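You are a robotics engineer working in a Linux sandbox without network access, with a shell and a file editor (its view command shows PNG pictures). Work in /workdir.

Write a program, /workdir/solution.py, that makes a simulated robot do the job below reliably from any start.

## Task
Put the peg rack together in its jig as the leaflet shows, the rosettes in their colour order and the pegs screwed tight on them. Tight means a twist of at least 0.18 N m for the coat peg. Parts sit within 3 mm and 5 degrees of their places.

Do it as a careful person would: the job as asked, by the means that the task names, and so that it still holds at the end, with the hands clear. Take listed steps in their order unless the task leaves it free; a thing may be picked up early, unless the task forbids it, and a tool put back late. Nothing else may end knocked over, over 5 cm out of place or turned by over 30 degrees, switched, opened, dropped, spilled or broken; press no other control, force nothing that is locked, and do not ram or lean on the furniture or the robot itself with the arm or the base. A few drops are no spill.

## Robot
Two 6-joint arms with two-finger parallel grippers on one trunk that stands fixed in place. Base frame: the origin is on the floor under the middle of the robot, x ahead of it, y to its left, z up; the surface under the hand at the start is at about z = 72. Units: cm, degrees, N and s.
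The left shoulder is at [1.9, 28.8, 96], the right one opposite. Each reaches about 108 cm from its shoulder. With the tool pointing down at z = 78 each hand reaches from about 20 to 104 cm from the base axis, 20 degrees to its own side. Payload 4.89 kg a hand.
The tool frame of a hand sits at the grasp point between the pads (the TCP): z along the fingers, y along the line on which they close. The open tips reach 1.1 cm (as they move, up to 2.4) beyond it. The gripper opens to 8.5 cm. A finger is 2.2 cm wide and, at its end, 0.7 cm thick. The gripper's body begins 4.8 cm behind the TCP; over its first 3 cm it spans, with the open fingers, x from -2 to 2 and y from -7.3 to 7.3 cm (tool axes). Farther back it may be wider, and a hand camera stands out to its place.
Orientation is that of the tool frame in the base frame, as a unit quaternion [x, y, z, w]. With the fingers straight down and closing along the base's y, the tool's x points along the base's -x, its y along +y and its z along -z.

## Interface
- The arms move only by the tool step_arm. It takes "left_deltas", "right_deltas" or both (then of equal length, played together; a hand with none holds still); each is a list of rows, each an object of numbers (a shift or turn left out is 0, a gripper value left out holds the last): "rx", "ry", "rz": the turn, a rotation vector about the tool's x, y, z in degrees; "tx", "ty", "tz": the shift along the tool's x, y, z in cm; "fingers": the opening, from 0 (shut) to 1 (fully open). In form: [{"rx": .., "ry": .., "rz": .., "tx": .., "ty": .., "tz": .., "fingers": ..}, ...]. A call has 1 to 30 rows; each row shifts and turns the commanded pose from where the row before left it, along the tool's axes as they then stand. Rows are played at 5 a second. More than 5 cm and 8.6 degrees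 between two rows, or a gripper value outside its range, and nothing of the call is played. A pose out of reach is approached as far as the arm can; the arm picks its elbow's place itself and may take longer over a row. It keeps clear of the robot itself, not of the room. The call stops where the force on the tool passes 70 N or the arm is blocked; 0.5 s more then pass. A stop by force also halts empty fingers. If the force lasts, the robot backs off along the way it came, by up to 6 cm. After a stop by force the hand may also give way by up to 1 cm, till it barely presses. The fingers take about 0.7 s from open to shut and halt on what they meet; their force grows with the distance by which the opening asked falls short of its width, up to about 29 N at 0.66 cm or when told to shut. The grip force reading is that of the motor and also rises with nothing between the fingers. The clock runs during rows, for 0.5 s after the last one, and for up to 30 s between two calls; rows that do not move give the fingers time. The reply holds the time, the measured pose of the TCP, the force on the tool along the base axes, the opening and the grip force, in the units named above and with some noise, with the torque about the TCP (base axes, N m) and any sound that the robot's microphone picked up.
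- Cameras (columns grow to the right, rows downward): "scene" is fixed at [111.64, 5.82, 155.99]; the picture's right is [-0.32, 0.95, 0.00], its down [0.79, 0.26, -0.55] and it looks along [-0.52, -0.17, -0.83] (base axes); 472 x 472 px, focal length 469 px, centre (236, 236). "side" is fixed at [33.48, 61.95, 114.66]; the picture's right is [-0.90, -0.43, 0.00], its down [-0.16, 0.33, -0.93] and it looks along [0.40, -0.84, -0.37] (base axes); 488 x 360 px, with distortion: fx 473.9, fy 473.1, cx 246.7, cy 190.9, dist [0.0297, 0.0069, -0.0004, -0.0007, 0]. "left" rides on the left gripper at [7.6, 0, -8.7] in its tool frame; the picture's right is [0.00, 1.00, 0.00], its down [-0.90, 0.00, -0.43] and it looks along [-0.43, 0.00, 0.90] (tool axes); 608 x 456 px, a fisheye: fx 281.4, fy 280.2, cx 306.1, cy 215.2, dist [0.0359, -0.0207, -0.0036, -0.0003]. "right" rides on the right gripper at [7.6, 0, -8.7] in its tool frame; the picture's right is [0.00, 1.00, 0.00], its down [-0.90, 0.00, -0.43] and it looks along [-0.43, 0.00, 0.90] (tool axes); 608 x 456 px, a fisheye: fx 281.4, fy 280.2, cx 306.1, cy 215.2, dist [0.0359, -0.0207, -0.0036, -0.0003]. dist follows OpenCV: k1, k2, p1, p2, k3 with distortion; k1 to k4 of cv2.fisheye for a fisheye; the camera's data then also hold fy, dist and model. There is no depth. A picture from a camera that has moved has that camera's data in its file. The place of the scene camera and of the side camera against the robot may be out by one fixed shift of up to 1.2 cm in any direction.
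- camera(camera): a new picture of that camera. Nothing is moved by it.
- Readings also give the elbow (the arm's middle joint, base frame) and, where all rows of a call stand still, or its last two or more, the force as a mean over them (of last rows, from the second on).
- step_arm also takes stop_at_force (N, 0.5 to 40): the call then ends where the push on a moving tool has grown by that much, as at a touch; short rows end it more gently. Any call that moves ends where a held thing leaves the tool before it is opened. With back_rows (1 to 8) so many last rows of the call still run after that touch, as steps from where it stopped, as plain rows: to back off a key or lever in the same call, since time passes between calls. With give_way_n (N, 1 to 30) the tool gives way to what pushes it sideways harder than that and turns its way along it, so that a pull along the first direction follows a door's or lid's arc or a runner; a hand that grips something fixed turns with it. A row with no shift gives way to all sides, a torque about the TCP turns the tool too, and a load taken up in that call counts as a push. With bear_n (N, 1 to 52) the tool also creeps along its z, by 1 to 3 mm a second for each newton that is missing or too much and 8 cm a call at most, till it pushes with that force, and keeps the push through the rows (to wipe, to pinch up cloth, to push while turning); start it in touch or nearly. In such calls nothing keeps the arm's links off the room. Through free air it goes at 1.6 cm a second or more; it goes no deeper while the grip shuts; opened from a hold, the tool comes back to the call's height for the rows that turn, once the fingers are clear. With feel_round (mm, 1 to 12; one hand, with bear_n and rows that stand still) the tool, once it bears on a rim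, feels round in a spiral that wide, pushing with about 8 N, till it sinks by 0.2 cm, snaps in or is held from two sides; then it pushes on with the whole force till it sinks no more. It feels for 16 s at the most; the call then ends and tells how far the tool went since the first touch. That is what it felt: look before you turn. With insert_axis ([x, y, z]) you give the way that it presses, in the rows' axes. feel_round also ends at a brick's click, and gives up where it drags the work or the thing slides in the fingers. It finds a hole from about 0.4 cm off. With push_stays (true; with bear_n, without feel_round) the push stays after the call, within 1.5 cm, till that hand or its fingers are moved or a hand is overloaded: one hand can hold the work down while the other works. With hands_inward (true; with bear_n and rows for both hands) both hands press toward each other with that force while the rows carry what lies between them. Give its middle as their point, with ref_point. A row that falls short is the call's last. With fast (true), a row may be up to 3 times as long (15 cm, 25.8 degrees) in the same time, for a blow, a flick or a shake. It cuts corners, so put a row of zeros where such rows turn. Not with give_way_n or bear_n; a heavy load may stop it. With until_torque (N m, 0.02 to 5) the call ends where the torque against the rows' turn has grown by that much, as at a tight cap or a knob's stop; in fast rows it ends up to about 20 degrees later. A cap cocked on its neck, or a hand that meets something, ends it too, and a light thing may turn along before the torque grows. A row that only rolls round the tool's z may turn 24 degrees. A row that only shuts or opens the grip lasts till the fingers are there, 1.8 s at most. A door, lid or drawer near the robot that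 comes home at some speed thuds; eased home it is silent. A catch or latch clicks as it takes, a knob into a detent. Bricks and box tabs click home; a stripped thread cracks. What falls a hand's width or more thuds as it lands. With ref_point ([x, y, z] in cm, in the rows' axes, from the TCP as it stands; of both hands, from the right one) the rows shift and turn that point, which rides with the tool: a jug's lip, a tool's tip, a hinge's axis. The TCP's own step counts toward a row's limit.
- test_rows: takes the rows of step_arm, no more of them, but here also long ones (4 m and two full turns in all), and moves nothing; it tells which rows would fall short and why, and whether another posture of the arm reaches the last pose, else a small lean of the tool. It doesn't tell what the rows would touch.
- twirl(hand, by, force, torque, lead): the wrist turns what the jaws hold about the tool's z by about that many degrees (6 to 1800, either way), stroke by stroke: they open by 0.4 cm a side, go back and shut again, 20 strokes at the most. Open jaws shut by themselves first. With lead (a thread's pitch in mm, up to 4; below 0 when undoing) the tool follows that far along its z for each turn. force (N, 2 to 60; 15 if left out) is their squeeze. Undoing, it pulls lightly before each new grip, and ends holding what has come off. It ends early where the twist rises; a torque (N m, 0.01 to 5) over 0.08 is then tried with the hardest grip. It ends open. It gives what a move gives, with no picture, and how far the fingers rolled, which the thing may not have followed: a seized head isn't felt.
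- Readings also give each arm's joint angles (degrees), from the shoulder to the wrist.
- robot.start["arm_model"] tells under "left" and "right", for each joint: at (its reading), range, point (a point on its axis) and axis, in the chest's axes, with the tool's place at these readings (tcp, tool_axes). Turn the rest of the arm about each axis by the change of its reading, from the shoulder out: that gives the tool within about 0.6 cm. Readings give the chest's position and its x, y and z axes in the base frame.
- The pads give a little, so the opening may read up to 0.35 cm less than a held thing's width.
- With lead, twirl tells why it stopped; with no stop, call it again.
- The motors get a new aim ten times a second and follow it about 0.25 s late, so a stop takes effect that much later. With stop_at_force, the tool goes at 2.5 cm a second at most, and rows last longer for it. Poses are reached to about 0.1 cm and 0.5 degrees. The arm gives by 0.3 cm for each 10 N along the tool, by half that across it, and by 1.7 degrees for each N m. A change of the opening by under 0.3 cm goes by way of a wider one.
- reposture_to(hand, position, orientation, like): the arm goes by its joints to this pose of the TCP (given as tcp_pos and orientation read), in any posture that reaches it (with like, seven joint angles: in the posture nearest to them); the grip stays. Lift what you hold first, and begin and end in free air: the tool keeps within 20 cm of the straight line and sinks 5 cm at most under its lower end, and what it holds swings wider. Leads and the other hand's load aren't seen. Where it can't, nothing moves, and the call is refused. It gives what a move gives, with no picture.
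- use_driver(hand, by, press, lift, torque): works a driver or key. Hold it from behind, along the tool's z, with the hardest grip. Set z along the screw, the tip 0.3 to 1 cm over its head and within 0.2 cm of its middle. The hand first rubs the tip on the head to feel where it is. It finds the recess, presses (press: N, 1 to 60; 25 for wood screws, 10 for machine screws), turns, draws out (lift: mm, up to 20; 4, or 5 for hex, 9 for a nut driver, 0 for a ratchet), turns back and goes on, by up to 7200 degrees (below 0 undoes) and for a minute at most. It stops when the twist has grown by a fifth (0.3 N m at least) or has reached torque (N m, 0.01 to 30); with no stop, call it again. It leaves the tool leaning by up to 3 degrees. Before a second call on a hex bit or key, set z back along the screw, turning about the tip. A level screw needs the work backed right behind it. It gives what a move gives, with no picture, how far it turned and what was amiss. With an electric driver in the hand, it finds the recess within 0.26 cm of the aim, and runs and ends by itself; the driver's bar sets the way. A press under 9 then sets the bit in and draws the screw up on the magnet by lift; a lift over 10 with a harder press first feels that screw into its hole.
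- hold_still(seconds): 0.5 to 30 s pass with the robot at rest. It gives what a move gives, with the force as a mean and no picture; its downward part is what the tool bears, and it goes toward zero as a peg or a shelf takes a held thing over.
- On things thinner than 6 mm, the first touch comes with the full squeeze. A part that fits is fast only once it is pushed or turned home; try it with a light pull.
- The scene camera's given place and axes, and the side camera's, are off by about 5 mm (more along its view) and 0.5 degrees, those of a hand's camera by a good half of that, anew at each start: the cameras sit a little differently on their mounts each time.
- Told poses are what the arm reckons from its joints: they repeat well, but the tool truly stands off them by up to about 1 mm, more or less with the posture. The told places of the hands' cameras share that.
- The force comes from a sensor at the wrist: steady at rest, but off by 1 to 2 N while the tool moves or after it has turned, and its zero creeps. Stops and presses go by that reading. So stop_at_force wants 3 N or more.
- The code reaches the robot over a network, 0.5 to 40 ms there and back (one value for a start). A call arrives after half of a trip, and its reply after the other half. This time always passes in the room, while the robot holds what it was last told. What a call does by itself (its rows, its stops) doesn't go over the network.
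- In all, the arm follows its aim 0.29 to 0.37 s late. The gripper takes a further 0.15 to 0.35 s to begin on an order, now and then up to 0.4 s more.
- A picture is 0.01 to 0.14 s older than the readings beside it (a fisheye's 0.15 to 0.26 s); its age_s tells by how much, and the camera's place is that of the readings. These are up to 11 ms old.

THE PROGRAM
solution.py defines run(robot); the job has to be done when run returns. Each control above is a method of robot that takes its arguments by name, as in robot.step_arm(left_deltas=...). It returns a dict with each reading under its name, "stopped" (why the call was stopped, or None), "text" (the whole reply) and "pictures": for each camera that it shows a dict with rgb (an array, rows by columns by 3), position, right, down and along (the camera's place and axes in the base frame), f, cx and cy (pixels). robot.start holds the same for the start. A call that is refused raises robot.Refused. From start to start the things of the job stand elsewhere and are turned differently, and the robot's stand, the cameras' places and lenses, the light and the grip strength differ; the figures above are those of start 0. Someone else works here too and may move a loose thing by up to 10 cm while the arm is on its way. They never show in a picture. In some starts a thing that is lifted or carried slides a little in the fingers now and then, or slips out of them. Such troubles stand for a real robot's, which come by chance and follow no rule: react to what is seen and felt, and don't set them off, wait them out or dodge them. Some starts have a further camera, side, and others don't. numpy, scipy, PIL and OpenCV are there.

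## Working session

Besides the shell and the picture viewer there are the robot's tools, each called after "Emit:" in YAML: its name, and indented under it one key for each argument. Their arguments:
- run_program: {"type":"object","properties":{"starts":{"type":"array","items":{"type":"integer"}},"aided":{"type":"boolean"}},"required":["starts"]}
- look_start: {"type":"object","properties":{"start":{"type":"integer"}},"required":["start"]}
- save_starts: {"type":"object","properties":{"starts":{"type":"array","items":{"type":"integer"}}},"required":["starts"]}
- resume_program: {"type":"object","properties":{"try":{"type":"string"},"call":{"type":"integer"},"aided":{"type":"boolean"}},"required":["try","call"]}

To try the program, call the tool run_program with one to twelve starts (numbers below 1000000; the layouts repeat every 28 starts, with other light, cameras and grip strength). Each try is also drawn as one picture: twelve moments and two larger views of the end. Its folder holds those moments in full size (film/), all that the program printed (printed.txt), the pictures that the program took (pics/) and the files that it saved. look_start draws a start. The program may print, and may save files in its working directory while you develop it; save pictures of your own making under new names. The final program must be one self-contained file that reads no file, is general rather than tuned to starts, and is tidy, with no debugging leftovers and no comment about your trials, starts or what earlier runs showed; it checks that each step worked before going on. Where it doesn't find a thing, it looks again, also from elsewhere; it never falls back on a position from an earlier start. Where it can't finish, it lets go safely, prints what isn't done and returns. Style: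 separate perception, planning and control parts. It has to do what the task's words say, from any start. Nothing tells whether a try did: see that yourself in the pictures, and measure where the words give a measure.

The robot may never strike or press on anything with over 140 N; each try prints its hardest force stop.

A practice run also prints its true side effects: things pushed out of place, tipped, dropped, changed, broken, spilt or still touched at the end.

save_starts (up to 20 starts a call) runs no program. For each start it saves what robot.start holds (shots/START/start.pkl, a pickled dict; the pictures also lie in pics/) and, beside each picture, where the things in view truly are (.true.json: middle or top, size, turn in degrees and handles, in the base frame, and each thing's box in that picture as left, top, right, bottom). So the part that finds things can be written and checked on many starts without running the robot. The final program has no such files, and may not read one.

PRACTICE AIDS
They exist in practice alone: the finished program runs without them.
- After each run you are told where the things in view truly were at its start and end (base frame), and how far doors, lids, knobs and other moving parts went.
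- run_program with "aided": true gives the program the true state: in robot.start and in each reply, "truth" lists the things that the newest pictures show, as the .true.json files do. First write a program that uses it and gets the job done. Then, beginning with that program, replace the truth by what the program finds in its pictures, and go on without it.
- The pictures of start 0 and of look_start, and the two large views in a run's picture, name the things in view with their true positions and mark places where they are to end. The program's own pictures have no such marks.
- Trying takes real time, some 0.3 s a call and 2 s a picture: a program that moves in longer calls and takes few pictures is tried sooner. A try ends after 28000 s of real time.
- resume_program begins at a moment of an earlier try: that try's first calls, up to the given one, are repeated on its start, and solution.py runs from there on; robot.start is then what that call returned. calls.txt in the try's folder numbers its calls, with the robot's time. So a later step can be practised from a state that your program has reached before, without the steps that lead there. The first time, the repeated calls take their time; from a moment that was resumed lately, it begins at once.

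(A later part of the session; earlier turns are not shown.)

```bash
cd /workdir && cat src/f_job.py src/z_dev.py drop.py
```

```text
# ======================================================================================
# The job
# ======================================================================================

# Where the left hand looks from (x, y, z and yaw in the rack's frame); the right one mirrors it.
SURVEYS = ([(-9, 30, 17, 0), (0, 22, 15, 80), (8, 29, 17, 0), (0, 19, 15, -80), (-8, 14, 19, 0)],
           [(-14, 13, 15, 0), (-13, 24, 14, -40), (-2, 40, 20, 0), (9, 22, 20, -40), (3, 13, 16, 0)])
ROUND_A_SPOT = ((-6, 0), (3, 7), (3, -7))
NEAR_THE_JIG = box(-24, 26, -50, 44, -5, 10)


@dataclass(eq=False)
class Place:
    """Where a part belongs."""
    shape: Shape
    colour: str
    pose: np.ndarray
    entry: float  # how far it sinks between meeting its stud or slot and coming to rest
    part: Part = None
    twist: float = 0.0

    @property
    def done(self):
        return self.part is not None and (self.shape is not PEG or self.twist >= TIGHT)

    def suits(self, part):
        return (part.shape, part.colour) == (self.shape, self.colour)

    def holds(self, part):
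        """Whether the part sits here, as far as pictures can tell; a peg may still be loose."""
        off = inverse(self.pose) @ part.pose
        turned_by = tilt_of(off) if self.shape.round else angle_of(off)
        apart = np.linalg.norm(part.middle - self.shape.middle(self.pose))
        return (apart < 1.0 and turned_by < 15) if self.shape is PEG else (apart < 0.4 and turned_by < 6)

    def receive(self, part):
        self.part, part.pose, part.fitted = part, self.pose, True


class Job:
    def __init__(self, robot):
        self.body = Body(robot)
        self.arms = self.body.arms
        self.bench = Bench(None)
        self.planner = Planner({hand: arm.chain for hand, arm in self.arms.items()}, self.bench)
        self.places = []

    # ---------------------------------------------------------------- moving about

    def other(self, arm):
        return next(other for other in self.arms.values() if other is not arm)

    def travel(self, ends, opening=None):
        """Takes each arm in `ends` to its pose by a clear way; empty fingers open as asked."""
        for _ in range(3):
            rows = {}
            for arm, end in ends.items():
                way = self.planner.route(arm.hand, arm.pose, end, max(arm.width, opening or 0),
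                                         arm.load, 3.0 if arm.load else 4.0)
                rows[arm.hand] = arm.rows(way) + [dict(row) for row in STILL]
                if opening is not None:
                    rows[arm.hand][0]["fingers"] = opening / FULL_OPENING
            if self.body.play(rows):
                raise Trouble("an arm was stopped on its way")
            ends = {arm: end for arm, end in ends.items() if distance(arm.pose, end) > 0.6
                    or angle_of(inverse(end) @ arm.pose) > 2}
            if not ends:
                return
            note("fell short", [six(inverse(end) @ arm.pose) for arm, end in ends.items()])
        raise Trouble("an arm did not get to where it was sent")

    def make_room(self, arm, poses):
        """Sends the other arm to where it is out of the way of these poses."""
        other = self.other(arm)
        self.travel({other: self.planner.standby(other.hand, [arm.pose, *poses])}, FULL_OPENING)

    # ---------------------------------------------------------------- looking

    def snap(self, arm):
        view = self.body.view(arm.hand)
        tones = (self.bench.wood_tone(view), arm.wood, np.median(view.tones, (0, 1)))
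        view.wood = arm.wood = next(tone for tone in tones if tone is not None)
        return view

    def look(self, arm):
        """A new view, aligned with the rack by the edges of the back and the jig."""
        view = self.snap(arm)
        _, rack, support = fit_jig([view], self.bench, np.zeros(6), (0.1, 0.1, 0, 0, 0, 0.12))
        arm.drift = self.bench.rack @ inverse(rack) if support > 0.3 else shift()
        view.pose = arm.drift @ view.pose
        arm.check_load()
        note("look", arm.hand, support, six(inverse(rack) @ self.bench.rack)[[0, 1, 5]], view=view, job=self)
        return view

    def survey(self, stations, look):
        """Both hands look from several places; returns each arm's views."""
        views = {arm: [] for arm in self.arms.values()}
        for x, y, z, yaw in stations:
            self.travel({self.arms[hand]: self.planner.viewpoint(hand, x, side * y, z, side * yaw)
                         for hand, side in SIDES.items()}, FULL_OPENING)
            for arm in views:
                views[arm].append(look(arm))
        return views

    def find_rack(self):
        """Finds the rack, and how the hands' cameras sit; returns the views taken for it."""
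        views = [self.body.view(*named) for named in self.body.robot.start["pictures"].items()]
        for stations in (SURVEYS[0], SURVEYS[0], SURVEYS[0] + SURVEYS[1]):
            self.bench.rack = find_jig(views)
            if self.bench.rack is None:
                self.body.play({hand: arm.rows(between(arm.pose, shift(0, 6 * SIDES[hand], 3) @ arm.pose, 3))
                                + STILL for hand, arm in self.arms.items()})
                views = [self.body.view(camera) for camera in ("scene", *SIDES)]
                continue
            taken = self.survey(stations, self.snap)
            views = [view for own in taken.values() for view in own]
            if self.calibrate(taken):
                self.feel_height()
                self.calibrate(taken)
                return views
        raise Trouble("the jig is not to be seen")

    def calibrate(self, views):
        """Fits the cameras' mounts and the rack's pose to each arm's views; True if they fit."""
        fits = {arm: fit_jig(own, self.bench, (0.35, 0.35, 0.35, 0.5, 0.5, 0.5), (0.8, 0.8, 0, 0, 0, 1.2))
                for arm, own in views.items()}
        (_, one, support), (_, two, also) = fits.values()
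        note("calibrate", *[(six(m), six(r), round(s, 2)) for m, r, s in fits.values()])
        if min(support, also) < 0.4 or distance(one, two) > 0.5:
            return False
        for arm, (mount, _, _) in fits.items():
            arm.mount = arm.mount @ mount
        apart = inverse(one) @ two
        self.bench.rack = one @ nudge(np.r_[apart[:3, 3], turn_vector(apart)] / 2)
        return True

    def feel_height(self):
        """Corrects the rack's height by a light touch of shut fingers on the back."""
        spots = [(0, (hand, self.bench.rack @ shift(1.5, 14 * side, tip_reach(0)) @ DOWN))
                 for hand, side in SIDES.items()]
        _, choice = cheapest(spots, lambda spot: self.planner.risk(spot[0], shift(z=2) @ spot[1], 0))
        if choice is None:
            raise Trouble("the rack is out of reach")
        arm, touch = self.arms[choice[0]], choice[1]
        self.travel({arm: shift(z=12) @ touch}, 0)
        arm.glide(shift(z=2.5) @ touch)
        if not arm.feel(shift(z=-2.5) @ touch, 0.3):
            raise Trouble("the back is not where it was seen")
        note("height", arm.pose[2, 3] - touch[2, 3])
        self.bench.rack = shift(z=arm.pose[2, 3] - touch[2, 3]) @ self.bench.rack
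        arm.glide(shift(z=12) @ touch, 4.0)

    def missing(self):
        return [part for part in self.bench.parts if part.pose is None]

    def review(self, views):
        """Forgets the places of loose parts that the views show to be there no longer."""
        for part in self.bench.loose():
            if part.pose is not None and sum(is_gone(part, v, self.bench) for v in views) > len(views) / 3:
                part.lose()

    def find_missing(self, views, area):
        for (shape, _), group in itertools.groupby(self.missing(), lambda p: (p.shape, p.colour)):
            parts = list(group)
            if shape is LEAFLET:
                parts[0].pose = find_leaflet(views, self.bench)
            elif shape is SHELF:
                find_shelf(parts[0], views, self.bench)
            else:
                find_parts(parts, views, self.bench, area)

    def search_round(self, spot):
        """Looks for the missing parts near a spot, from three sides."""
        x, y, _ = apply(inverse(self.bench.rack), spot)
        arm = self.arms["left" if spot[1] > 0 else "right"]
        stations = [self.planner.viewpoint(arm.hand, x + dx, y + dy, 14) for dx, dy in ROUND_A_SPOT]
        self.make_room(arm, stations)
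        views = []
        for station in stations:
            self.travel({arm: station}, FULL_OPENING)
            views.append(self.look(arm))
        self.review(views)
        self.find_missing(views, drum(17, -5, 10, x, y).moved(self.bench.rack))

    def search(self, wanted):
        """Looks for parts that have got lost and for the wanted ones; returns those of them found."""
        lost = [part for part in self.missing() if part.last_seen is not None]
        for part in lost:
            if part.pose is None:
                self.search_round(part.last_seen)
            part.last_seen = None
        for stations in SURVEYS[::-1]:
            if any(part.pose is None for part in lost) or all(part.pose is None for part in wanted):
                views = [view for own in self.survey(stations, self.look).values() for view in own]
                self.find_missing(views, NEAR_THE_JIG.moved(self.bench.rack))
        return [part for part in wanted if part.pose is not None]

    def read_leaflet(self, leaflet):
        """The rosettes' colours from left to right, as the leaflet shows them."""
        arm = self.arms["left"]
        for back, aside in ((9, 0), (7, 3), (12, -3)):
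            x, y, z = apply(inverse(self.bench.rack) @ leaflet.pose, SHEET_ROSETTES.mean(0))
            station = self.planner.viewpoint(arm.hand, x - back, y + aside, z + 7, pitch=40)
            self.make_room(arm, [upright(station @ DOWN) @ DOWN])
            self.travel({arm: station}, FULL_OPENING)
            view = self.snap(arm)
            pose, support = fit_outline(LEAFLET, "paper", leaflet.pose, [view], [], (0.4, 0.4, 0, 0, 0, 1))
            note("sheet", support, six(inverse(leaflet.pose) @ pose), view=view, job=self)
            order = read_colour_order(view, pose if (support or 0) > CLEARLY_SEEN[LEAFLET] else leaflet.pose)
            if order:
                return order
            found = find_leaflet([view], self.bench)
            leaflet.pose = leaflet.pose if found is None else found
        raise Trouble("the colour order cannot be read from the leaflet")

    def measure_grip(self, arm):
        """Sees from both hands how the held part sits in the fingers; returns how far it has slid."""
        part, other = arm.load, self.other(arm)
        self.travel({other: self.planner.lookout(other.hand, arm.pose, arm.width, part)})
        views = [self.look(arm), self.look(other)]
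        pose, support = fit_held(part, arm.pose, views, self.bench)
        if support < 0.2:
            raise Trouble(f"the {part} does not show in the fingers as it should")
        slid = np.linalg.norm(apply(pose, part.shape.skin) - apply(part.pose, part.shape.skin), axis=1).max()
        part.pose, arm.grip = pose, inverse(pose) @ arm.pose
        return slid

    # ---------------------------------------------------------------- assembling

    def approach(self, arm, transfer):
        """Goes over a part, and takes a close look at whether it is still where it was seen."""
        part = transfer.part
        tool = part.pose @ transfer.grip
        self.make_room(arm, [tool, transfer.goal @ transfer.grip])
        self.travel({arm: backed_off(tool, HOVER)}, transfer.width + FINGER_ROOM)
        view = self.look(arm)
        pose, support = refit(part, part.pose, [view], self.bench, 0.2)
        note("relook", part, support, six(inverse(part.pose) @ pose))
        if (support or 0) < 0.18 or distance(pose, part.pose) > 0.6:
            part.lose()
        else:
            part.pose = pose
        self.review([view])
        for lost in self.missing():
            if lost.last_seen is not None:
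                raise Trouble(f"the {lost} is not where it was")

    def bring(self, arm, goal, entry):
        """Carries the held part to just over its goal, allowing for how it has slid in the fingers."""
        part = arm.load
        beside_brackets = shift(x=1.6 if part.shape is SHELF else 0)
        for _ in range(3):
            self.travel({arm: shift(z=entry + 1.6) @ goal @ beside_brackets @ arm.grip})
            if self.measure_grip(arm) < 0.4:
                break
        entering = shift(z=max(entry / 2, part.shape.drop + 0.5)) @ goal @ arm.grip
        if not self.planner.possible(arm.hand, entering, arm.width, part):
            raise Trouble(f"the {part} has slid too far in the fingers")

    def set_down(self, arm, spot):
        """Stands the held part on a free spot, or in its groove, and sees where it has come to rest."""
        part, entry = arm.load, 0.0 if arm.load.shape.round else 1.7
        self.bring(arm, spot, entry)
        if entry:
            arm.seat(spot, entry)
        else:
            arm.glide(shift(z=1.0) @ spot @ arm.grip, 1.0)
            arm.feel(shift(z=-0.8) @ spot @ arm.grip, 0.2)
        arm.release()
        part.pose, support = refit(part, spot, [self.look(arm)], self.bench, 0.3)
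        note("set down", support, six(inverse(spot) @ part.pose))
        if (support or 0) < 0.25:
            part.lose()

    def insert(self, arm, place, goal):
        """Puts the held part in its place, and checks the result."""
        part = arm.load
        rest = shift(z=THREAD if part.shape is PEG else 0) @ goal
        for _ in range(3):
            self.bring(arm, rest, place.entry)
            if arm.seat(rest, place.entry):
                break
            arm.glide(shift(z=place.entry + 1.6 - arm.height_over(rest)) @ arm.pose)
        else:
            raise Trouble(f"the {part} does not go into its place")
        if part.shape is PEG:
            self.screw_on(arm, part, place)
            return
        arm.release()
        views = [self.look(arm), self.look(self.other(arm))]
        part.pose, support = fit_outline(part.shape, part.colour, place.pose, views,
                                         self.bench.solids(but=[part]), (0.1, 0.1, 0.15, 1, 1, 1))
        note("placed", part, support, six(inverse(place.pose) @ part.pose))
        if (support or 0) > 0.2 and place.holds(part):
            place.receive(part)
        else:
            part.lose()
        self.review(views[:1])

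    def screw_on(self, arm, peg, place):
        """With the fingers round a peg that stands on its stud, screws it tight."""
        peg.lose()  # until it binds, it may still come off
        place.twist = arm.screw(place.pose)
        place.receive(peg)
        print(f"A peg is screwed on with {place.twist:.2f} N m.")
        self.review([self.look(arm)])

    def advance(self, place, parts):
        """Takes the next step toward filling a place with one of these parts."""
        part = next((part for part in parts if place.holds(part)), None)
        if part and part.shape is not PEG:
            place.receive(part)
            return
        transfer = self.planner.transfer([part] if part else parts, place.pose)
        if transfer is None:
            for part in parts:
                part.lose()
            raise Trouble(f"there is no way to take hold of a {part}")
        note("==== transfer", transfer.part, self.planner.cost, transfer.hand, transfer.final, six(inverse(self.bench.rack) @ transfer.part.pose @ transfer.grip @ DOWN), six(inverse(self.bench.rack) @ transfer.goal @ transfer.grip @ DOWN))
        arm = self.arms[transfer.hand]
        self.approach(arm, transfer)
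        if part:
            arm.feel(part.pose @ transfer.grip, 0.5)
            self.screw_on(arm, part, place)
            return
        arm.pick(transfer.part, transfer.grip, transfer.width)
        if transfer.final:
            self.insert(arm, place, transfer.goal)
        else:
            self.set_down(arm, transfer.goal)

    def let_go(self):
        """Sets down whatever is held, on a free spot if one is in reach, and lifts the hands."""
        for arm in self.arms.values():
            part = arm.load
            if part:
                tool = self.planner.refuge(arm.hand, part, arm.grip, arm.width)
                if tool is not None:
                    self.make_room(arm, [arm.pose, tool])
                    self.travel({arm: shift(z=3) @ tool})
                arm.feel(shift(z=-14) @ arm.pose, 0.3)
                arm.release()
                part.lose()
            low = self.bench.rack[2, 3] + 10 - arm.pose[2, 3]
            if low > 1:
                arm.set_fingers(arm.width + 0.8)
                arm.glide(backed_off(arm.pose, low))

    def fill(self, place):
        """Works at a place until its part sits in it, starting over after any trouble."""
        vain_searches = 0
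        for _ in range(12):
            try:
                self.let_go()
                parts = self.search([part for part in self.bench.loose() if place.suits(part)])
                if parts:
                    self.advance(place, parts)
                vain_searches += not parts
            except Trouble as trouble:
                print(f"Trouble: {trouble}.")
                note("trouble", str(trouble), job=self)
            if place.part:
                return
            if vain_searches == 2:
                break
        raise Trouble(f"the {place.shape.name} could not be {'found' if vain_searches else 'fitted'}")

    def take_stock(self):
        """Finds the rack and the parts round it; returns the leaflet."""
        views = self.find_rack()
        leaflet = Part(LEAFLET, "paper")
        self.bench.parts += ([Part(SHELF, "wood"), leaflet] + [Part(BRACKET, "ply") for _ in BRACKET_YS]
                             + [Part(PEG, "peg") for _ in STUD_YS] + [Part(ROSETTE, hue) for hue in HUES])
        self.find_missing(views, NEAR_THE_JIG.moved(self.bench.rack))
        return leaflet

    def assemble(self):
        leaflet = self.take_stock()
        if not self.search([leaflet]):
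            raise Trouble("the leaflet is not to be seen")
        for part in self.missing():
            self.search([part])
        rack = self.bench.rack
        self.places = (
            [Place(ROSETTE, colour, rack @ shift(STUD_X, y), STUD_TOP)
             for colour, y in zip(self.read_leaflet(leaflet), STUD_YS)][::-1]
            + [Place(PEG, "peg", rack @ shift(STUD_X, y, ROSETTE.height), STUD_TOP - ROSETTE.height - THREAD)
               for y in STUD_YS]
            + [Place(BRACKET, "ply", rack @ shift(BRACKET_X, y, -TAB), TAB) for y in BRACKET_YS]
            + [Place(SHELF, "wood", rack @ shift(SHELF_X, 0, -TAB), TAB)])
        for place in self.places:
            self.fill(place)

    def withdraw(self):
        """Ends with empty hands, well clear of the rack."""
        if self.bench.rack is not None:
            self.let_go()
            self.travel({self.arms[hand]: self.planner.viewpoint(hand, -14, 30 * side, 22)
                         for hand, side in SIDES.items()}, FULL_OPENING)
            note("end", job=self)

    def report(self):
        undone = [str(Part(place.shape, place.colour)) for place in self.places if not place.done]
        if not self.places:
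            print("Not done: no part is fitted.")
        elif undone:
            print("Not done: " + ", ".join(undone) + ".")
        else:
            print("The rack is assembled.")


def run(robot):
    job = Job(robot)
    for stage in (job.assemble, job.withdraw):
        try:
            stage()
        except (Trouble, robot.Refused) as trouble:
            print(f"Giving up: {trouble}.")
    job.report()


# ---- development hooks ----
import pickle, time, traceback
np.set_printoptions(precision=2, suppress=True, linewidth=250)
DEV = dict(clock=0, n=0, pics=0, truth=None, log=[], t0=time.process_time(), out=[])
def six(T): return np.r_[T[:3, 3], turn_vector(T)]
def _near(part):
    T = [t for t in (DEV["truth"] or []) if part.shape.name in t["name"] and (part.shape is not SHELF or "rack" in t["name"]) and (part.shape is not ROSETTE or part.colour in t["name"])]
    return min(T, key=lambda t: np.linalg.norm(t["centre"] - part.middle), default=None)
def note(*a, quiet=False, view=None, job=None):
    if quiet: return
    txt = " ".join(str(round(float(x), 2)) if isinstance(x, (float, np.floating)) else str(x) for x in a).replace("array", "")
    if a[0] in ("held", "relook", "placed") and a[1].pose is not None:
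        t = _near(a[1])
        back = [t for t in DEV["truth"] or [] if t["name"] == "rack back"]
        off = (back[0]["centre"] - DEV["log"][-1]["rack"][:3, 3]) if back else 0
        if t: txt += f" | true-believed {t['centre'] - a[1].middle - off} tilt {t['tilt']}"
    DEV["out"].append(f"[{DEV['n']} p{DEV['pics']} {DEV['clock']:.0f}s] " + txt)
    if job is not None:
        DEV["log"].append(dict(tag=a[0], n=DEV["n"], pic=DEV["pics"], truth=DEV["truth"], rack=job.bench.rack,
            parts=[(p.shape.name, p.colour, p.pose, p.fitted) for p in job.bench.parts],
            arms={h: (m.pose, m.width, m.mount, m.drift, m.grip if m.load else None) for h, m in job.arms.items()},
            view=view and dict(lens={k: v for k, v in view.lens.items() if k != "rgb"}, png=cv2.imencode(".png", view.lens["rgb"])[1], pose=view.pose, wood=view.wood, blockers=[(s.pose, s.half, s.rounding) for s in view.blockers])))
class Spy:
    def __init__(s, r): s.r = r; s.start = r.start; s.Refused = r.Refused
    def step_arm(s, **k):
        o = s.r.step_arm(**k); DEV["n"] += 1; DEV["clock"] = o["clock"]
        extra = [l for l in o["text"].split("\n") if l and not l.startswith(("left", "right", "chest", "clock")) and "as much as was asked" not in l]
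        if extra: note("reply", " | ".join(l[:150].split("; the commanded")[0] for l in extra))
        return o
    def camera(s, **k):
        if DEV["pics"] > 150: raise RuntimeError("too many pictures")
        o = s.r.camera(**k); DEV["n"] += 1; DEV["pics"] += 1; DEV["truth"] = o.get("truth"); return o
_run = run
def run(robot):
    try: _run(Spy(robot))
    except Exception: traceback.print_exc(limit=-2, file=__import__("sys").stdout)
    print("MB", __import__("resource").getrusage(0).ru_maxrss // 1024, "cpu", round(time.process_time() - DEV["t0"]), "clock", DEV["clock"], "pics", DEV["pics"])
    open("notes.txt", "w").write("\n".join(DEV["out"]) + "\n")
    pickle.dump(DEV["log"], open("log.pkl", "wb"))

# ---- practice: the fingers open once on the way ----
DROPS = WHICH
_travel, _play = Job.travel, Body.play
def travel(self, ends, opening=None):
    rng = DEV.setdefault("rng", np.random.default_rng(int(self.body.robot.start["pictures"]["scene"]["rgb"].sum())))
    for arm in ends:
        if arm.load and distance(arm.pose, ends[arm]) > 3 and DROPS.get(arm.load.shape.name, 0) > 0 and arm.load not in DEV.setdefault("dropped", []):
            if rng.random() < {"shelf": 1, "bracket": .6}.get(arm.load.shape.name, .45):
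                DROPS[arm.load.shape.name] -= 1; DEV["dropped"].append(arm.load); DEV["drop"] = (arm.hand, rng.random())
    return _travel(self, ends, opening)
def play(self, rows, **k):
    if DEV.get("drop"):
        hand, at = DEV.pop("drop"); R = rows[hand]; i = int(at * max(1, len(R) - 4))
        R[i]["fingers"] = (self.arms[hand].width + .8) / 8.5; R += [{"tx": 0.001} for _ in range(4)]; R[i + 4]["fingers"] = 0
        note("DROP", self.arms[hand].load, i, len(R))
    return _play(self, rows, **k)
Job.travel, Body.play = travel, play
```

```bash
cd /workdir && ./build.sh dev && ls runs | tail -12 && ls runs/020_start282 && cat dev.py ov.py lg.sh lt.py st.py ovr.py
```

```text
1757 solution.py
019_start284
019_start286
019_start294
019_start297
019_start299
019_start302
020_start280
020_start282
020_start284
020_start286
020_start294
020_start297
calls.txt
film
film.png
log.pkl
notes.txt
pics
printed.txt
solution.py
import glob,pickle,time,sys,json
for _f in sorted(glob.glob('src/[a-y]_*.py')): exec(compile(open(_f).read(),_f,'exec'))
from tools import sheet,truth
from cam import save,bright,grid
np.set_printoptions(precision=2,suppress=True,linewidth=200)
def toolpose(p):
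    return shift(*p['tcp'])@turn(Rotation.from_quat(p['quat']).as_rotvec(degrees=True))
def mkview(p):
    v=View(p); v.tool=toolpose(p); v.blockers=moved(hand_solids(p.get('w',8.5))[:-2],v.tool); v.hand=p['hand']; return v
def draw(v,pts,s=2,im=None,col=(0,255,255)):
    if im is None: im=cv2.resize(bright(v.rgb,.75),None,fx=s,fy=s,interpolation=cv2.INTER_CUBIC)
    for u in v.project(pts): cv2.circle(im,tuple(np.int32(np.clip((u+.5)*s-.5,-99,9999)*16)),10,col,-1,cv2.LINE_AA,4)
    return im
def ortho(v,F,xr,yr,z,res):
    P=lattice(np.arange(xr[1],xr[0],-1/res),np.arange(yr[1],yr[0],-1/res),[z])[:,:,0]
    return np.clip(sample(v.rgb,v.project(apply(F,P))),0,255).astype(np.uint8)

def six(T): return np.r_[T[:3,3],turn_vector(T)]
def note(*a,quiet=False):
    if not quiet: print(*[round(x,2) if isinstance(x,float) else x for x in a])
def tparts(T):
    out=[]
    for t in T:
        c=np.array(t.get('centre',[0,0,0]),float);n=t['name']
        if n=='coat peg':
            if t['tilt']<5: out.append(Part(PEG,'peg',shift(*c)@shift(z=-2.8)))
            else: out.append(Part(PEG,'peg',shift(*c)@turn(X,t['tilt'])@shift(z=-2.8)))
        elif 'rosette' in n: out.append(Part(ROSETTE,n.split()[0],shift(*c)@shift(z=-.4)))
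        elif 'bracket' in n: out.append(Part(BRACKET,'ply',shift(*c)@turn(Z,-90)@shift(z=-3.6)))
        elif n=='rack shelf': out.append(Part(SHELF,'wood',shift(*c)@shift(z=-4.2)))
    return out
def load(s,idx=(0,2,3,5,6,7)):
    D=pickle.load(open(f'runs/006_start{s}/shots.pkl','rb')); B=shift(*D['c'][:2],74.7)
    V=[mkview(p) for i,p in enumerate(D['shots']) if i//2 in idx]
    b=Bench(B@nudge([.6,-.5,0,0,0,1]))
    for v in V: v.wood=b.wood_tone(v)
    R=[]
    for h in ('left','right'):
        m,r,sup=fit_jig([v for v in V if v.hand==h],b,(.35,.35,.35,.5,.5,.5),(.8,.8,0,0,0,1.2)); R.append(six(inverse(B)@r))
        print(s,h,six(m),R[-1],round(sup,2))
    b.rack=B@nudge(np.mean(R,0))
    return b,V,tparts(truth(s%28))
def crop(v,part,b,pose=None,size=250,half=None,solids=None):
    pose=part.pose if pose is None else pose
    P,T=outline(part.shape,pose,v.pose[:3,3]); ok=v.shows(P,b.solids(but=[part]) if solids is None else solids)
    if ok.sum()<25: return None
    uv=v.project(P); c=(uv.min(0)+uv.max(0))/2; h=half or (uv.max(0)-uv.min(0)).max()/2+8; s=size/2/h
    im=cv2.warpAffine(bright(v.rgb,.8),np.array([[s,0,size/2-s*c[0]],[0,s,size/2-s*c[1]]]),(size,size),flags=cv2.INTER_CUBIC)
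    sup=probe(v,P,T,part.colour,[np.eye(4)])[1][:,len(OFFSETS)//2]
    for u,k,o in zip(uv,sup,ok):
        cv2.circle(im,tuple(np.int32(((u-c)*s+size/2)*16)),14,(0,0,0) if not o else (0,255,0) if k>.35 else (0,80,255) if k>.15 else (255,0,0),-1,cv2.LINE_AA,4)
    return im[...,::-1].copy()
NOM=shift(7.62,0,-8.68)@turn(Y,-25.5)@turn(Z,90)
def mk2(p,w=8.5):
    v=View(p); v.tool=v.pose@inverse(NOM); v.blockers=moved(hand_solids(w)[:-2],v.tool); return v
SH={s.name:s for s in (ROSETTE,PEG,BRACKET,SHELF,LEAFLET)}
def logof(run): return pickle.load(open(f'runs/{run}/log.pkl','rb'))
def entry(e):
    b=Bench(e['rack'],[Part(SH[n],c,p,f) for n,c,p,f in e['parts']]); v=None
    if e['view']:
        w=e['view']; v=View({**w['lens'],'rgb':cv2.imdecode(w['png'],1)}); v.pose=w['pose']; v.wood=w['wood']; v.blockers=[Solid(*s) for s in w['blockers']]
    return b,v
def overlay(b,v,s=2):
    im=None
    for p in b.parts:
        if p.pose is not None:
            P,_=outline(p.shape,p.pose,v.pose[:3,3]); im=draw(v,P[v.shows(P,b.solids(but=[p]))],s,im)
    for r,z in((BACK,0),(PLATE,PLATE_Z)):
        P=apply(b.rack,rim(r,z,.8)[0]); im=draw(v,P[v.shows(P,b.solids())],s,im,(255,0,255))
    return draw(v,apply(b.rack,[(STUD_X,y,STUD_TOP) for y in STUD_YS]),s,im,(255,0,0))
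exec(open('dev.py').read())
L=logof(sys.argv[1]); ims=[]
for e in L:
    if e['n'] in map(int,sys.argv[2:]) and e['view']:
        b,v=entry(e); ims.append(overlay(b,v)[...,::-1].copy())
sheet(ims,'tmp/o.png',2,900 if len(ims)<3 else 760)
#!/bin/bash
# lg.sh run pattern
grep -E "${2:-.}" runs/$1/notes.txt | grep -v "] look" | sed 's/  */ /g; s/\[ /[/g; s/ \]/]/g; s/reply the [a-z]* tool went since the first touch/went/; s/| stopped in row 3 ([a-z]* hand): it sank and bears again, or is held from two sides/sank/; s/true-believed/tb/; s/reply stopped in row \([0-9]*\) ([a-z]* hand): the torque grew by the amount asked/TQ\1/; s/-0\. /0 /g; s/ 0\. / 0 /g' | cut -c1-${3:-170}
exec(open('dev.py').read())
L=logof(sys.argv[1]); a,b_=map(int,sys.argv[2:4]); pat=sys.argv[4:] 
for e in L:
    if a<=e['n']<=b_ and e['truth']:
        print(e['n'],e['tag'],'rack',e['rack'][:3,3],*[f"{t['name'].split()[-1 if 'ros' not in t['name'] else 0]} {t['centre']} y{t['yaw']:.0f} t{t['tilt']}" for t in e['truth'] if any(p in t['name'] for p in pat) and (t['centre'][2]>76 or 'peg' not in t['name'])])
import re,sys,glob,numpy as np,collections
np.set_printoptions(precision=2,suppress=True,linewidth=200)
vec=lambda s:np.array(s.split(),float)
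S=collections.defaultdict(list)
for f in sorted(glob.glob(f'runs/{sys.argv[1]}*/notes.txt')):
    L=open(f).read().split('\n'); r=f.split('/')[1].split('t')[-1]
    for l,nx in zip(L,L[1:]):
        m=re.match(r'\[(\d+) .*?\] (held|relook|placed) (?:\w+ (?=ros))?(\w+) ([\d.]+|None) \[(.*?)\](?: \| true-believed \[(.*?)\] tilt (\d+))?',l)
        if m and not (m[2]=='held' and '] held' in nx):
            d=vec(m[5]); tb=vec(m[6]) if m[6] else np.zeros(3); sup=float(m[4].replace('None','0'))
            S[m[2],m[3]].append(sup)
            if np.abs(d[:3]).max()>.27 or np.abs(d[3:]).max()>3 or np.abs(tb).max()>.27: print(r,m[1],m[2],m[3],sup,d,'tb',tb,m[7])
        m=re.match(r'\[(\d+) .*?\] (gone\?|find) (?:\w+ (?=ros))?(\w+) ([\d.]+)',l)
        if m: S[m[2],m[3]].append(float(m[4]))
        m=re.match(r'\[(\d+) .*?\] (seat \w+)',l)
        if m: S[m[2],''].append(0)
for k in sorted(S): print(*k,len(S[k]),np.percentile(S[k],[0,10,50,100]))
import pickle,sys,re,numpy as np,glob
for run in sorted(sum([glob.glob(f'runs/{a}*') for a in sys.argv[1:]],[])):
    try: L=pickle.load(open(f'{run}/log.pkl','rb'))
    except Exception: continue
    N=open(f'{run}/notes.txt').read().split('\n')
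    T=[(int(re.match(r'\[(\d+)',l)[1]),float(l.split()[4])) for l in N if '] tighten' in l]
    G=[float(l.split()[5]) for l in N if '] regrip' in l]
    looks=[e for e in L if e['tag']=='look' and e['truth']]
    out=[]
    for a,b in zip(looks,looks[1:]):
        t=[x for n,x in T if a['n']<n<b['n']]
        if not t: continue
        tool=[m[0] for m in a['arms'].values() if m[4] is not None]
        if not tool: continue
        def y(e):
            P=[p for p in e['truth'] if p['name']=='coat peg' and np.linalg.norm(p['centre'][:2]-tool[0][:2,3])<1.5]
            return P[0]['yaw'] if P else np.nan
        out.append(f"{(y(a)-y(b)+180)%360-180:.0f}:{np.mean(t):.2f}/{max(t):.2f}/{len(t)}")
    print(run[5:],round(np.median(G),1) if G else '',*out)
```

Emit:
run_program:
  starts: [1000,1001,1002,1003,1004,1005,1006,1007]
  aided: false

```text
start 1000: the program ran to its end; ended at 787 s after 370 calls; force stops 0; side effects: none; picture: runs/021_start1000/film.png
truly, at the start (base frame, cm): red rosette middle [84.5, 19.0, 74.3], turned -90.0 degrees; yellow rosette middle [72.5, 19.0, 74.3], turned -90.0 degrees; green rosette middle [90.5, 19.0, 74.3], turned -90.0 degrees; blue rosette middle [78.5, 19.0, 74.3], turned -90.0 degrees; shelf bracket middle [71.5, 1.0, 76.5], turned -90.0 degrees; shelf bracket middle [71.5, -8.0, 76.5], turned -90.0 degrees; shelf bracket middle [71.5, -17.0, 76.5], turned -90.0 degrees; rack shelf middle [93.3, -8.0, 77.1], turned -90.0 degrees; coat peg middle [72.2, -31.6, 75.7], turned -132.0 degrees; coat peg middle [88.6, -42.8, 73.2], turned -144.0 degrees; coat peg middle [70.5, -25.5, 75.7], turned 26.0 degrees; coat peg middle [90.5, -35.0, 75.7], turned -90.0 degrees; sanding block middle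 [95.0, 31.5, 73.5], turned -2.0 degrees; small scrubbing brush middle [94.5, 39.3, 73.7], turned 2.0 degrees; sponge middle [94.5, 47.2, 73.6]; rack jig middle [81.5, -8.0, 73.3], turned -90.0 degrees
truly, at the end (base frame, cm): red rosette middle [80.7, 5.4, 75.1], turned -92.0 degrees; yellow rosette middle [80.8, -2.5, 75.1], turned -89.0 degrees; green rosette middle [80.8, -13.5, 75.1], turned -75.0 degrees; blue rosette middle [80.8, -21.6, 75.1], turned -89.0 degrees; shelf bracket middle [84.8, 10.0, 76.9], turned 0.0 degrees; shelf bracket middle [84.8, -26.1, 76.9], turned 0.0 degrees; shelf bracket middle [84.8, -8.1, 76.9], turned 0.0 degrees; rack shelf middle [87.7, -8.0, 77.5], turned -90.0 degrees; coat peg middle [80.8, -2.6, 78.3], turned -148.0 degrees; coat peg middle [80.8, -21.6, 78.3], turned 91.0 degrees; coat peg middle [80.8, 5.4, 78.3], turned -19.0 degrees; coat peg middle [80.8, -13.6, 78.3], turned -107.0 degrees; sanding block middle [95.0, 31.5, 73.5], turned -2.0 degrees; small scrubbing brush middle [94.5, 39.3, 73.7], turned 2.0 degrees; tin of wax middle [95.5, -58.0, 74.0], turned -90.0 degrees; rack jig middle [81.5, -8.0, 73.3], turned -90.0 degrees
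A peg is screwed on with 0.26 N m.
A peg is screwed on with 0.24 N m.
A peg is screwed on with 0.26 N m.
A peg is screwed on with 0.26 N m.
The rack is assembled.
MB 292 cpu 101 clock 786.8 pics 79

start 1001: the program ran to its end; ended at 652 s after 317 calls; force stops 0; side effects: none; picture: runs/021_start1001/film.png
truly, at the start (base frame, cm): red rosette middle [69.5, 19.0, 74.3], turned -90.0 degrees; yellow rosette middle [57.5, 19.0, 74.3], turned -90.0 degrees; green rosette middle [75.5, 19.0, 74.3], turned -90.0 degrees; blue rosette middle [63.5, 19.0, 74.3], turned -90.0 degrees; shelf bracket middle [56.5, 1.0, 76.5], turned -90.0 degrees; shelf bracket middle [56.5, -8.0, 76.5], turned -90.0 degrees; shelf bracket middle [56.5, -17.0, 76.5], turned -90.0 degrees; rack shelf middle [78.3, -8.0, 77.1], turned -90.0 degrees; coat peg middle [61.3, -34.0, 75.7], turned -170.0 degrees; coat peg middle [52.1, -12.1, 74.8], turned -149.0 degrees; coat peg middle [62.4, -42.8, 73.2], turned 178.0 degrees; coat peg middle [77.7, -31.6, 75.7], turned 6.0 degrees; small scrubbing brush middle [79.5, 39.3, 73.7], turned 2.0 degrees; sanding block middle [80.0, 31.5, 73.5], turned -2.0 degrees; sponge middle [79.5, 47.2, 73.6]; rack back middle [68.5, -8.0, 74.7], turned -90.0 degrees
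truly, at the end (base frame, cm): red rosette middle [65.7, 5.4, 75.1], turned -91.0 degrees; yellow rosette middle [65.7, -2.5, 75.1], turned -88.0 degrees; green rosette middle [65.7, -13.6, 75.1], turned -74.0 degrees; blue rosette middle [65.7, -21.5, 75.1], turned -91.0 degrees; shelf bracket middle [69.7, 10.0, 76.9], turned 0.0 degrees; shelf bracket middle [69.7, -8.1, 76.9], turned 0.0 degrees; shelf bracket middle [69.7, -26.1, 76.9], turned 0.0 degrees; rack shelf middle [72.7, -8.0, 77.5], turned -90.0 degrees; coat peg middle [65.7, -2.6, 78.3], turned 176.0 degrees; coat peg middle [65.7, 5.4, 78.3], turned -165.0 degrees; coat peg middle [65.7, -21.6, 78.3], turned 46.0 degrees; coat peg middle [65.7, -13.6, 78.3], turned -68.0 degrees; sanding block middle [80.0, 31.5, 73.5], turned -2.0 degrees; small scrubbing brush middle [79.5, 39.3, 73.7], turned 2.0 degrees; tin of wax middle [80.5, -58.0, 74.0], turned -90.0 degrees; rack back middle [68.5, -8.1, 74.7], turned -90.0 degrees
A peg is screwed on with 0.26 N m.
A peg is screwed on with 0.26 N m.
A peg is screwed on with 0.28 N m.
A peg is screwed on with 0.28 N m.
The rack is assembled.
MB 288 cpu 65 clock 651.6 pics 71

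start 1002: the program ran to its end; ended at 603 s after 297 calls; force stops 0; side effects: none; picture: runs/021_start1002/film.png
truly, at the start (base frame, cm): red rosette middle [64.5, 34.0, 74.3], turned -90.0 degrees; yellow rosette middle [52.5, 34.0, 74.3], turned -90.0 degrees; green rosette middle [70.5, 34.0, 74.3], turned -90.0 degrees; blue rosette middle [58.5, 34.0, 74.3], turned -90.0 degrees; shelf bracket middle [51.5, 16.0, 76.5], turned -90.0 degrees; shelf bracket middle [51.5, 7.0, 76.5], turned -90.0 degrees; shelf bracket middle [51.5, -2.0, 76.5], turned -90.0 degrees; rack shelf middle [73.3, 7.0, 77.1], turned -90.0 degrees; coat peg middle [50.9, -15.4, 75.7], turned 76.0 degrees; coat peg middle [53.5, -20.9, 75.7], turned 38.0 degrees; coat peg middle [65.7, -23.6, 75.7], turned -32.0 degrees; coat peg middle [79.2, -11.7, 74.8], turned -2.0 degrees; sanding block middle [75.0, 46.5, 73.5], turned -2.0 degrees; mist button middle [98.7, 38.3, 96.6], slid to -0.0 (shut 0.0, open 0.5); small scrubbing brush middle [74.5, 54.3, 73.7], turned 2.0 degrees; tin of wax middle [75.5, -43.0, 74.0], turned -90.0 degrees
truly, at the end (base frame, cm): red rosette middle [60.8, 20.4, 75.1], turned -89.0 degrees; yellow rosette middle [60.7, 12.4, 75.1], turned -91.0 degrees; green rosette middle [60.7, 1.4, 75.1], turned -75.0 degrees; blue rosette middle [60.7, -6.6, 75.1], turned -90.0 degrees; shelf bracket middle [64.8, 24.9, 76.9], turned 0.0 degrees; shelf bracket middle [64.8, 6.9, 76.9], turned 0.0 degrees; shelf bracket middle [64.7, -11.1, 76.9], turned 0.0 degrees; rack shelf middle [67.7, 6.9, 77.5], turned -90.0 degrees; coat peg middle [60.7, 20.4, 78.3], turned 62.0 degrees; coat peg middle [60.7, 1.4, 78.3], turned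 26.0 degrees; coat peg middle [60.7, -6.6, 78.3], turned -50.0 degrees; coat peg middle [60.7, 12.4, 78.3], turned -19.0 degrees; sanding block middle [75.0, 46.5, 73.5], turned -2.0 degrees; small scrubbing brush middle [74.5, 54.3, 73.7], turned 2.0 degrees; tin of wax middle [75.5, -43.0, 74.0], turned -90.0 degrees; rack back middle [63.5, 6.9, 74.7], turned -90.0 degrees
truly, parts that move: mist button slides from 0 (shut) to 5 (open) mm: -0 at the start, -0 to -0 on the way, -0 at the end
A peg is screwed on with 0.28 N m.
A peg is screwed on with 0.28 N m.
A peg is screwed on with 0.28 N m.
A peg is screwed on with 0.28 N m.
The rack is assembled.
MB 290 cpu 59 clock 603.4 pics 67

start 1003: the program ran to its end; ended at 580 s after 295 calls; force stops 0; side effects: none; picture: runs/021_start1003/film.png
truly, at the start (base frame, cm): red rosette middle [69.5, 29.0, 74.3], turned -90.0 degrees; yellow rosette middle [57.5, 29.0, 74.3], turned -90.0 degrees; green rosette middle [75.5, 29.0, 74.3], turned -90.0 degrees; blue rosette middle [63.5, 29.0, 74.3], turned -90.0 degrees; shelf bracket middle [56.5, 11.0, 76.5], turned -90.0 degrees; shelf bracket middle [56.5, 2.0, 76.5], turned -90.0 degrees; shelf bracket middle [56.5, -7.0, 76.5], turned -90.0 degrees; rack shelf middle [78.3, 2.0, 77.1], turned -90.0 degrees; coat peg middle [54.8, -24.2, 75.7], turned 59.0 degrees; coat peg middle [56.6, -31.0, 74.8], turned -50.0 degrees; coat peg middle [59.5, -13.3, 75.7], turned -72.0 degrees; coat peg middle [75.0, -36.4, 74.8], turned 148.0 degrees; sanding block middle [80.0, 41.5, 73.5], turned -2.0 degrees; small scrubbing brush middle [79.5, 49.3, 73.7], turned 2.0 degrees; rack leaflet middle [91.2, 14.6, 86.2], turned -89.0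 degrees; pump head middle [110.5, 33.1, 96.6], turned -91.0 degrees
truly, at the end (base frame, cm): red rosette middle [65.8, 15.6, 75.1], turned -91.0 degrees; yellow rosette middle [65.8, 7.5, 75.1], turned -90.0 degrees; green rosette middle [65.8, -3.5, 75.1], turned -75.0 degrees; blue rosette middle [65.8, -11.4, 75.1], turned -91.0 degrees; shelf bracket middle [69.8, 20.1, 76.9], turned 0.0 degrees; shelf bracket middle [69.7, 2.0, 76.9], turned 0.0 degrees; shelf bracket middle [69.8, -16.0, 76.9], turned 0.0 degrees; rack shelf middle [72.7, 2.1, 77.5], turned -90.0 degrees; coat peg middle [65.8, 7.6, 78.3], turned 45.0 degrees; coat peg middle [65.8, -3.4, 78.3], turned -66.0 degrees; coat peg middle [65.8, 15.6, 78.3], turned -62.0 degrees; coat peg middle [65.8, -11.4, 78.3], turned 136.0 degrees; sanding block middle [80.0, 41.5, 73.5], turned -2.0 degrees; small scrubbing brush middle [79.5, 49.3, 73.7], turned 2.0 degrees; tin of wax middle [80.5, -48.0, 74.0], turned -90.0 degrees; rack back middle [68.6, 2.1, 74.7], turned -90.0 degrees
A peg is screwed on with 0.28 N m.
A peg is screwed on with 0.28 N m.
A peg is screwed on with 0.28 N m.
A peg is screwed on with 0.28 N m.
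The rack is assembled.
MB 293 cpu 60 clock 580.5 pics 67

start 1004: the program ran to its end; ended at 681 s after 331 calls; force stops 0; side effects: none; picture: runs/021_start1004/film.png
truly, at the start (base frame, cm): red rosette middle [84.5, 24.0, 74.3], turned -90.0 degrees; yellow rosette middle [72.5, 24.0, 74.3], turned -90.0 degrees; green rosette middle [90.5, 24.0, 74.3], turned -90.0 degrees; blue rosette middle [78.5, 24.0, 74.3], turned -90.0 degrees; shelf bracket middle [71.5, 6.0, 76.5], turned -90.0 degrees; shelf bracket middle [71.5, -3.0, 76.5], turned -90.0 degrees; shelf bracket middle [71.5, -12.0, 76.5], turned -90.0 degrees; rack shelf middle [93.3, -3.0, 77.1], turned -90.0 degrees; coat peg middle [73.4, -33.9, 75.7], turned -54.0 degrees; coat peg middle [83.6, -36.0, 74.8], turned 111.0 degrees; coat peg middle [73.0, -26.8, 75.7], turned 177.0 degrees; coat peg middle [92.6, -30.9, 75.7], turned -45.0 degrees
truly, at the end (base frame, cm): red rosette middle [80.8, 10.5, 75.1], turned -90.0 degrees; yellow rosette middle [80.8, 2.4, 75.1], turned -90.0 degrees; green rosette middle [80.8, -8.6, 75.1], turned -75.0 degrees; blue rosette middle [80.9, -16.5, 75.1], turned -89.0 degrees; shelf bracket middle [84.8, 15.0, 76.9], turned 0.0 degrees; shelf bracket middle [84.8, -21.0, 76.9], turned 0.0 degrees; shelf bracket middle [84.8, -3.0, 76.9], turned 1.0 degrees; rack shelf middle [87.7, -3.0, 77.5], turned -90.0 degrees; coat peg middle [80.8, -8.5, 78.3], turned -69.0 degrees; coat peg middle [80.8, -16.5, 78.3], turned 93.0 degrees; coat peg middle [80.8, 10.5, 78.3], turned 161.0 degrees; coat peg middle [80.8, 2.5, 78.3], turned -62.0 degrees; sanding block middle [95.0, 36.5, 73.5], turned -2.0 degrees; small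 scrubbing brush middle [94.5, 44.3, 73.7], turned 2.0 degrees; tin of wax middle [95.5, -53.0, 74.0], turned -90.0 degrees; rack back middle [83.6, -3.0, 74.7], turned -90.0 degrees
A peg is screwed on with 0.28 N m.
A peg is screwed on with 0.28 N m.
A peg is screwed on with 0.28 N m.
A peg is screwed on with 0.28 N m.
The rack is assembled.
MB 293 cpu 93 clock 681.0 pics 75

start 1005: the program ran to its end; ended at 596 s after 295 calls; force stops 0; side effects: none; picture: runs/021_start1005/film.png
truly, at the start (base frame, cm): red rosette middle [69.5, 34.0, 74.3], turned -90.0 degrees; yellow rosette middle [57.5, 34.0, 74.3], turned -90.0 degrees; green rosette middle [75.5, 34.0, 74.3], turned -90.0 degrees; blue rosette middle [63.5, 34.0, 74.3], turned -90.0 degrees; shelf bracket middle [56.5, 16.0, 76.5], turned -90.0 degrees; shelf bracket middle [56.5, 7.0, 76.5], turned -90.0 degrees; shelf bracket middle [56.5, -2.0, 76.5], turned -90.0 degrees; rack shelf middle [78.3, 7.0, 77.1], turned -90.0 degrees; coat peg middle [53.4, -14.9, 75.7], turned -117.0 degrees; coat peg middle [58.9, -10.5, 75.7], turned 82.0 degrees; coat peg middle [62.7, -24.9, 75.7], turned 40.0 degrees; coat peg middle [73.1, -15.8, 75.7], turned 82.0 degrees; rack back middle [68.5, 7.0, 74.7], turned -90.0 degrees; rack jig middle [66.5, 7.0, 73.3], turned -90.0 degrees; sanding block middle [80.0, 46.5, 73.5], turned -2.0 degrees; small scrubbing brush middle [79.5, 54.3, 73.7], turned 2.0 degrees
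truly, at the end (base frame, cm): red rosette middle [65.7, 20.5, 75.1], turned -90.0 degrees; yellow rosette middle [65.7, 12.5, 75.1], turned -92.0 degrees; green rosette middle [65.8, 1.5, 75.1], turned -75.0 degrees; blue rosette middle [65.7, -6.5, 75.1], turned -92.0 degrees; shelf bracket middle [69.7, 25.1, 76.9], turned 0.0 degrees; shelf bracket middle [69.7, -11.0, 76.9], turned 0.0 degrees; shelf bracket middle [69.7, 7.0, 76.9], turned 0.0 degrees; rack shelf middle [72.6, 7.0, 77.5], turned -90.0 degrees; coat peg middle [65.7, 1.5, 78.3], turned -133.0 degrees; coat peg middle [65.7, 20.5, 78.3], turned 97.0 degrees; coat peg middle [65.7, -6.5, 78.3], turned 27.0 degrees; coat peg middle [65.7, 12.5, 78.3], turned 67.0 degrees; sanding block middle [80.0, 46.5, 73.5], turned -2.0 degrees; small scrubbing brush middle [79.5, 54.3, 73.7], turned 2.0 degrees; tin of wax middle [80.5, -43.0, 74.0], turned -90.0 degrees; rack back middle [68.5, 7.0, 74.7], turned -90.0 degrees
A peg is screwed on with 0.28 N m.
A peg is screwed on with 0.28 N m.
A peg is screwed on with 0.28 N m.
A peg is screwed on with 0.28 N m.
The rack is assembled.
MB 295 cpu 58 clock 595.5 pics 67

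start 1006: the program ran to its end; ended at 675 s after 328 calls; force stops 0; side effects: none; picture: runs/021_start1006/film.png
truly, at the start (base frame, cm): red rosette middle [64.5, 24.0, 74.3], turned -90.0 degrees; yellow rosette middle [52.5, 24.0, 74.3], turned -90.0 degrees; green rosette middle [70.5, 24.0, 74.3], turned -90.0 degrees; blue rosette middle [58.5, 24.0, 74.3], turned -90.0 degrees; shelf bracket middle [51.5, 6.0, 76.5], turned -90.0 degrees; shelf bracket middle [51.5, -3.0, 76.5], turned -90.0 degrees; shelf bracket middle [51.5, -12.0, 76.5], turned -90.0 degrees; rack shelf middle [73.3, -3.0, 77.1], turned -90.0 degrees; coat peg middle [59.0, -32.7, 75.7], turned 70.0 degrees; coat peg middle [47.0, -24.1, 74.8], turned 121.0 degrees; coat peg middle [66.2, -37.1, 73.5], turned -12.0 degrees; coat peg middle [72.4, -27.7, 75.7], turned -80.0 degrees; sanding block middle [75.0, 36.5, 73.5], turned -2.0 degrees; rack back middle [63.5, -3.0, 74.7], turned -90.0 degrees; small scrubbing brush middle [74.5, 44.3, 73.7], turned 2.0 degrees; rack jig middle [61.5, -3.0, 73.3], turned -90.0 degrees
truly, at the end (base frame, cm): red rosette middle [60.8, 10.5, 75.1], turned -90.0 degrees; yellow rosette middle [60.7, 2.5, 75.1], turned -91.0 degrees; green rosette middle [60.8, -8.5, 75.1], turned -75.0 degrees; blue rosette middle [60.8, -16.5, 75.1], turned -90.0 degrees; shelf bracket middle [64.8, 15.0, 76.9], turned 0.0 degrees; shelf bracket middle [64.8, -3.0, 76.9], turned 0.0 degrees; shelf bracket middle [64.8, -21.0, 76.9], turned 0.0 degrees; rack shelf middle [67.8, -3.0, 77.5], turned -90.0 degrees; coat peg middle [60.8, 2.5, 78.3], turned 55.0 degrees; coat peg middle [60.8, 10.5, 78.3], turned 108.0 degrees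; coat peg middle [60.8, -16.5, 78.3], turned -67.0 degrees; coat peg middle [60.8, -8.5, 78.3], turned -144.0 degrees; sanding block middle [75.0, 36.5, 73.5], turned -2.0 degrees; small scrubbing brush middle [74.5, 44.3, 73.7], turned 2.0 degrees; tin of wax middle [75.5, -53.0, 74.0], turned -90.0 degrees; rack back middle [63.6, -3.0, 74.7], turned -90.0 degrees
A peg is screwed on with 0.28 N m.
A peg is screwed on with 0.28 N m.
A peg is screwed on with 0.26 N m.
A peg is screwed on with 0.28 N m.
Trouble: the shelf is not where it was.
The rack is assembled.
MB 292 cpu 73 clock 674.5 pics 75

start 1007: the program ran to its end; ended at 634 s after 318 calls; force stops 0; side effects: none; picture: runs/021_start1007/film.png
truly, at the start (base frame, cm): red rosette middle [74.5, 29.0, 74.3], turned -90.0 degrees; yellow rosette middle [62.5, 29.0, 74.3], turned -90.0 degrees; green rosette middle [80.5, 29.0, 74.3], turned -90.0 degrees; blue rosette middle [68.5, 29.0, 74.3], turned -90.0 degrees; shelf bracket middle [61.5, 11.0, 76.5], turned -90.0 degrees; shelf bracket middle [61.5, 2.0, 76.5], turned -90.0 degrees; shelf bracket middle [61.5, -7.0, 76.5], turned -90.0 degrees; rack shelf middle [83.3, 2.0, 77.1], turned -90.0 degrees; coat peg middle [66.6, -32.8, 73.2], turned 14.0 degrees; coat peg middle [67.9, -22.8, 75.7], turned 8.0 degrees; coat peg middle [63.0, -19.9, 75.7], turned -2.0 degrees; coat peg middle [82.0, -29.5, 75.7], turned 168.0 degrees; rack back middle [73.5, 2.0, 74.7], turned -90.0 degrees; tin of wax middle [85.5, -48.0, 74.0], turned -90.0 degrees; rack jig middle [71.5, 2.0, 73.3], turned -90.0 degrees; sanding block middle [85.0, 41.5, 73.5], turned -2.0 degrees
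truly, at the end (base frame, cm): red rosette middle [70.7, 15.4, 75.1], turned -91.0 degrees; yellow rosette middle [70.7, 7.4, 75.1], turned -93.0 degrees; green rosette middle [70.7, -3.6, 75.1], turned -75.0 degrees; blue rosette middle [70.8, -11.5, 75.1], turned -90.0 degrees; shelf bracket middle [74.8, 19.9, 76.9], turned 0.0 degrees; shelf bracket middle [74.8, 1.9, 76.9], turned 0.0 degrees; shelf bracket middle [74.7, -16.1, 76.9], turned 0.0 degrees; rack shelf middle [77.7, 1.9, 77.5], turned -90.0 degrees; coat peg middle [70.7, -11.6, 78.3], turned -71.0 degrees; coat peg middle [70.7, 7.4, 78.3], turned -7.0 degrees; coat peg middle [70.7, 15.4, 78.3], turned -25.0 degrees; coat peg middle [70.7, -3.6, 78.3], turned 153.0 degrees; sanding block middle [85.0, 41.5, 73.5], turned -2.0 degrees; small scrubbing brush middle [84.5, 49.3, 73.7], turned 2.0 degrees; tin of wax middle [85.5, -48.0, 74.0], turned -90.0 degrees; rack back middle [73.5, 1.9, 74.7], turned -90.0 degrees
A peg is screwed on with 0.28 N m.
A peg is screwed on with 0.28 N m.
A peg is screwed on with 0.28 N m.
A peg is screwed on with 0.28 N m.
The rack is assembled.
MB 291 cpu 65 clock 634.1 pics 73
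```

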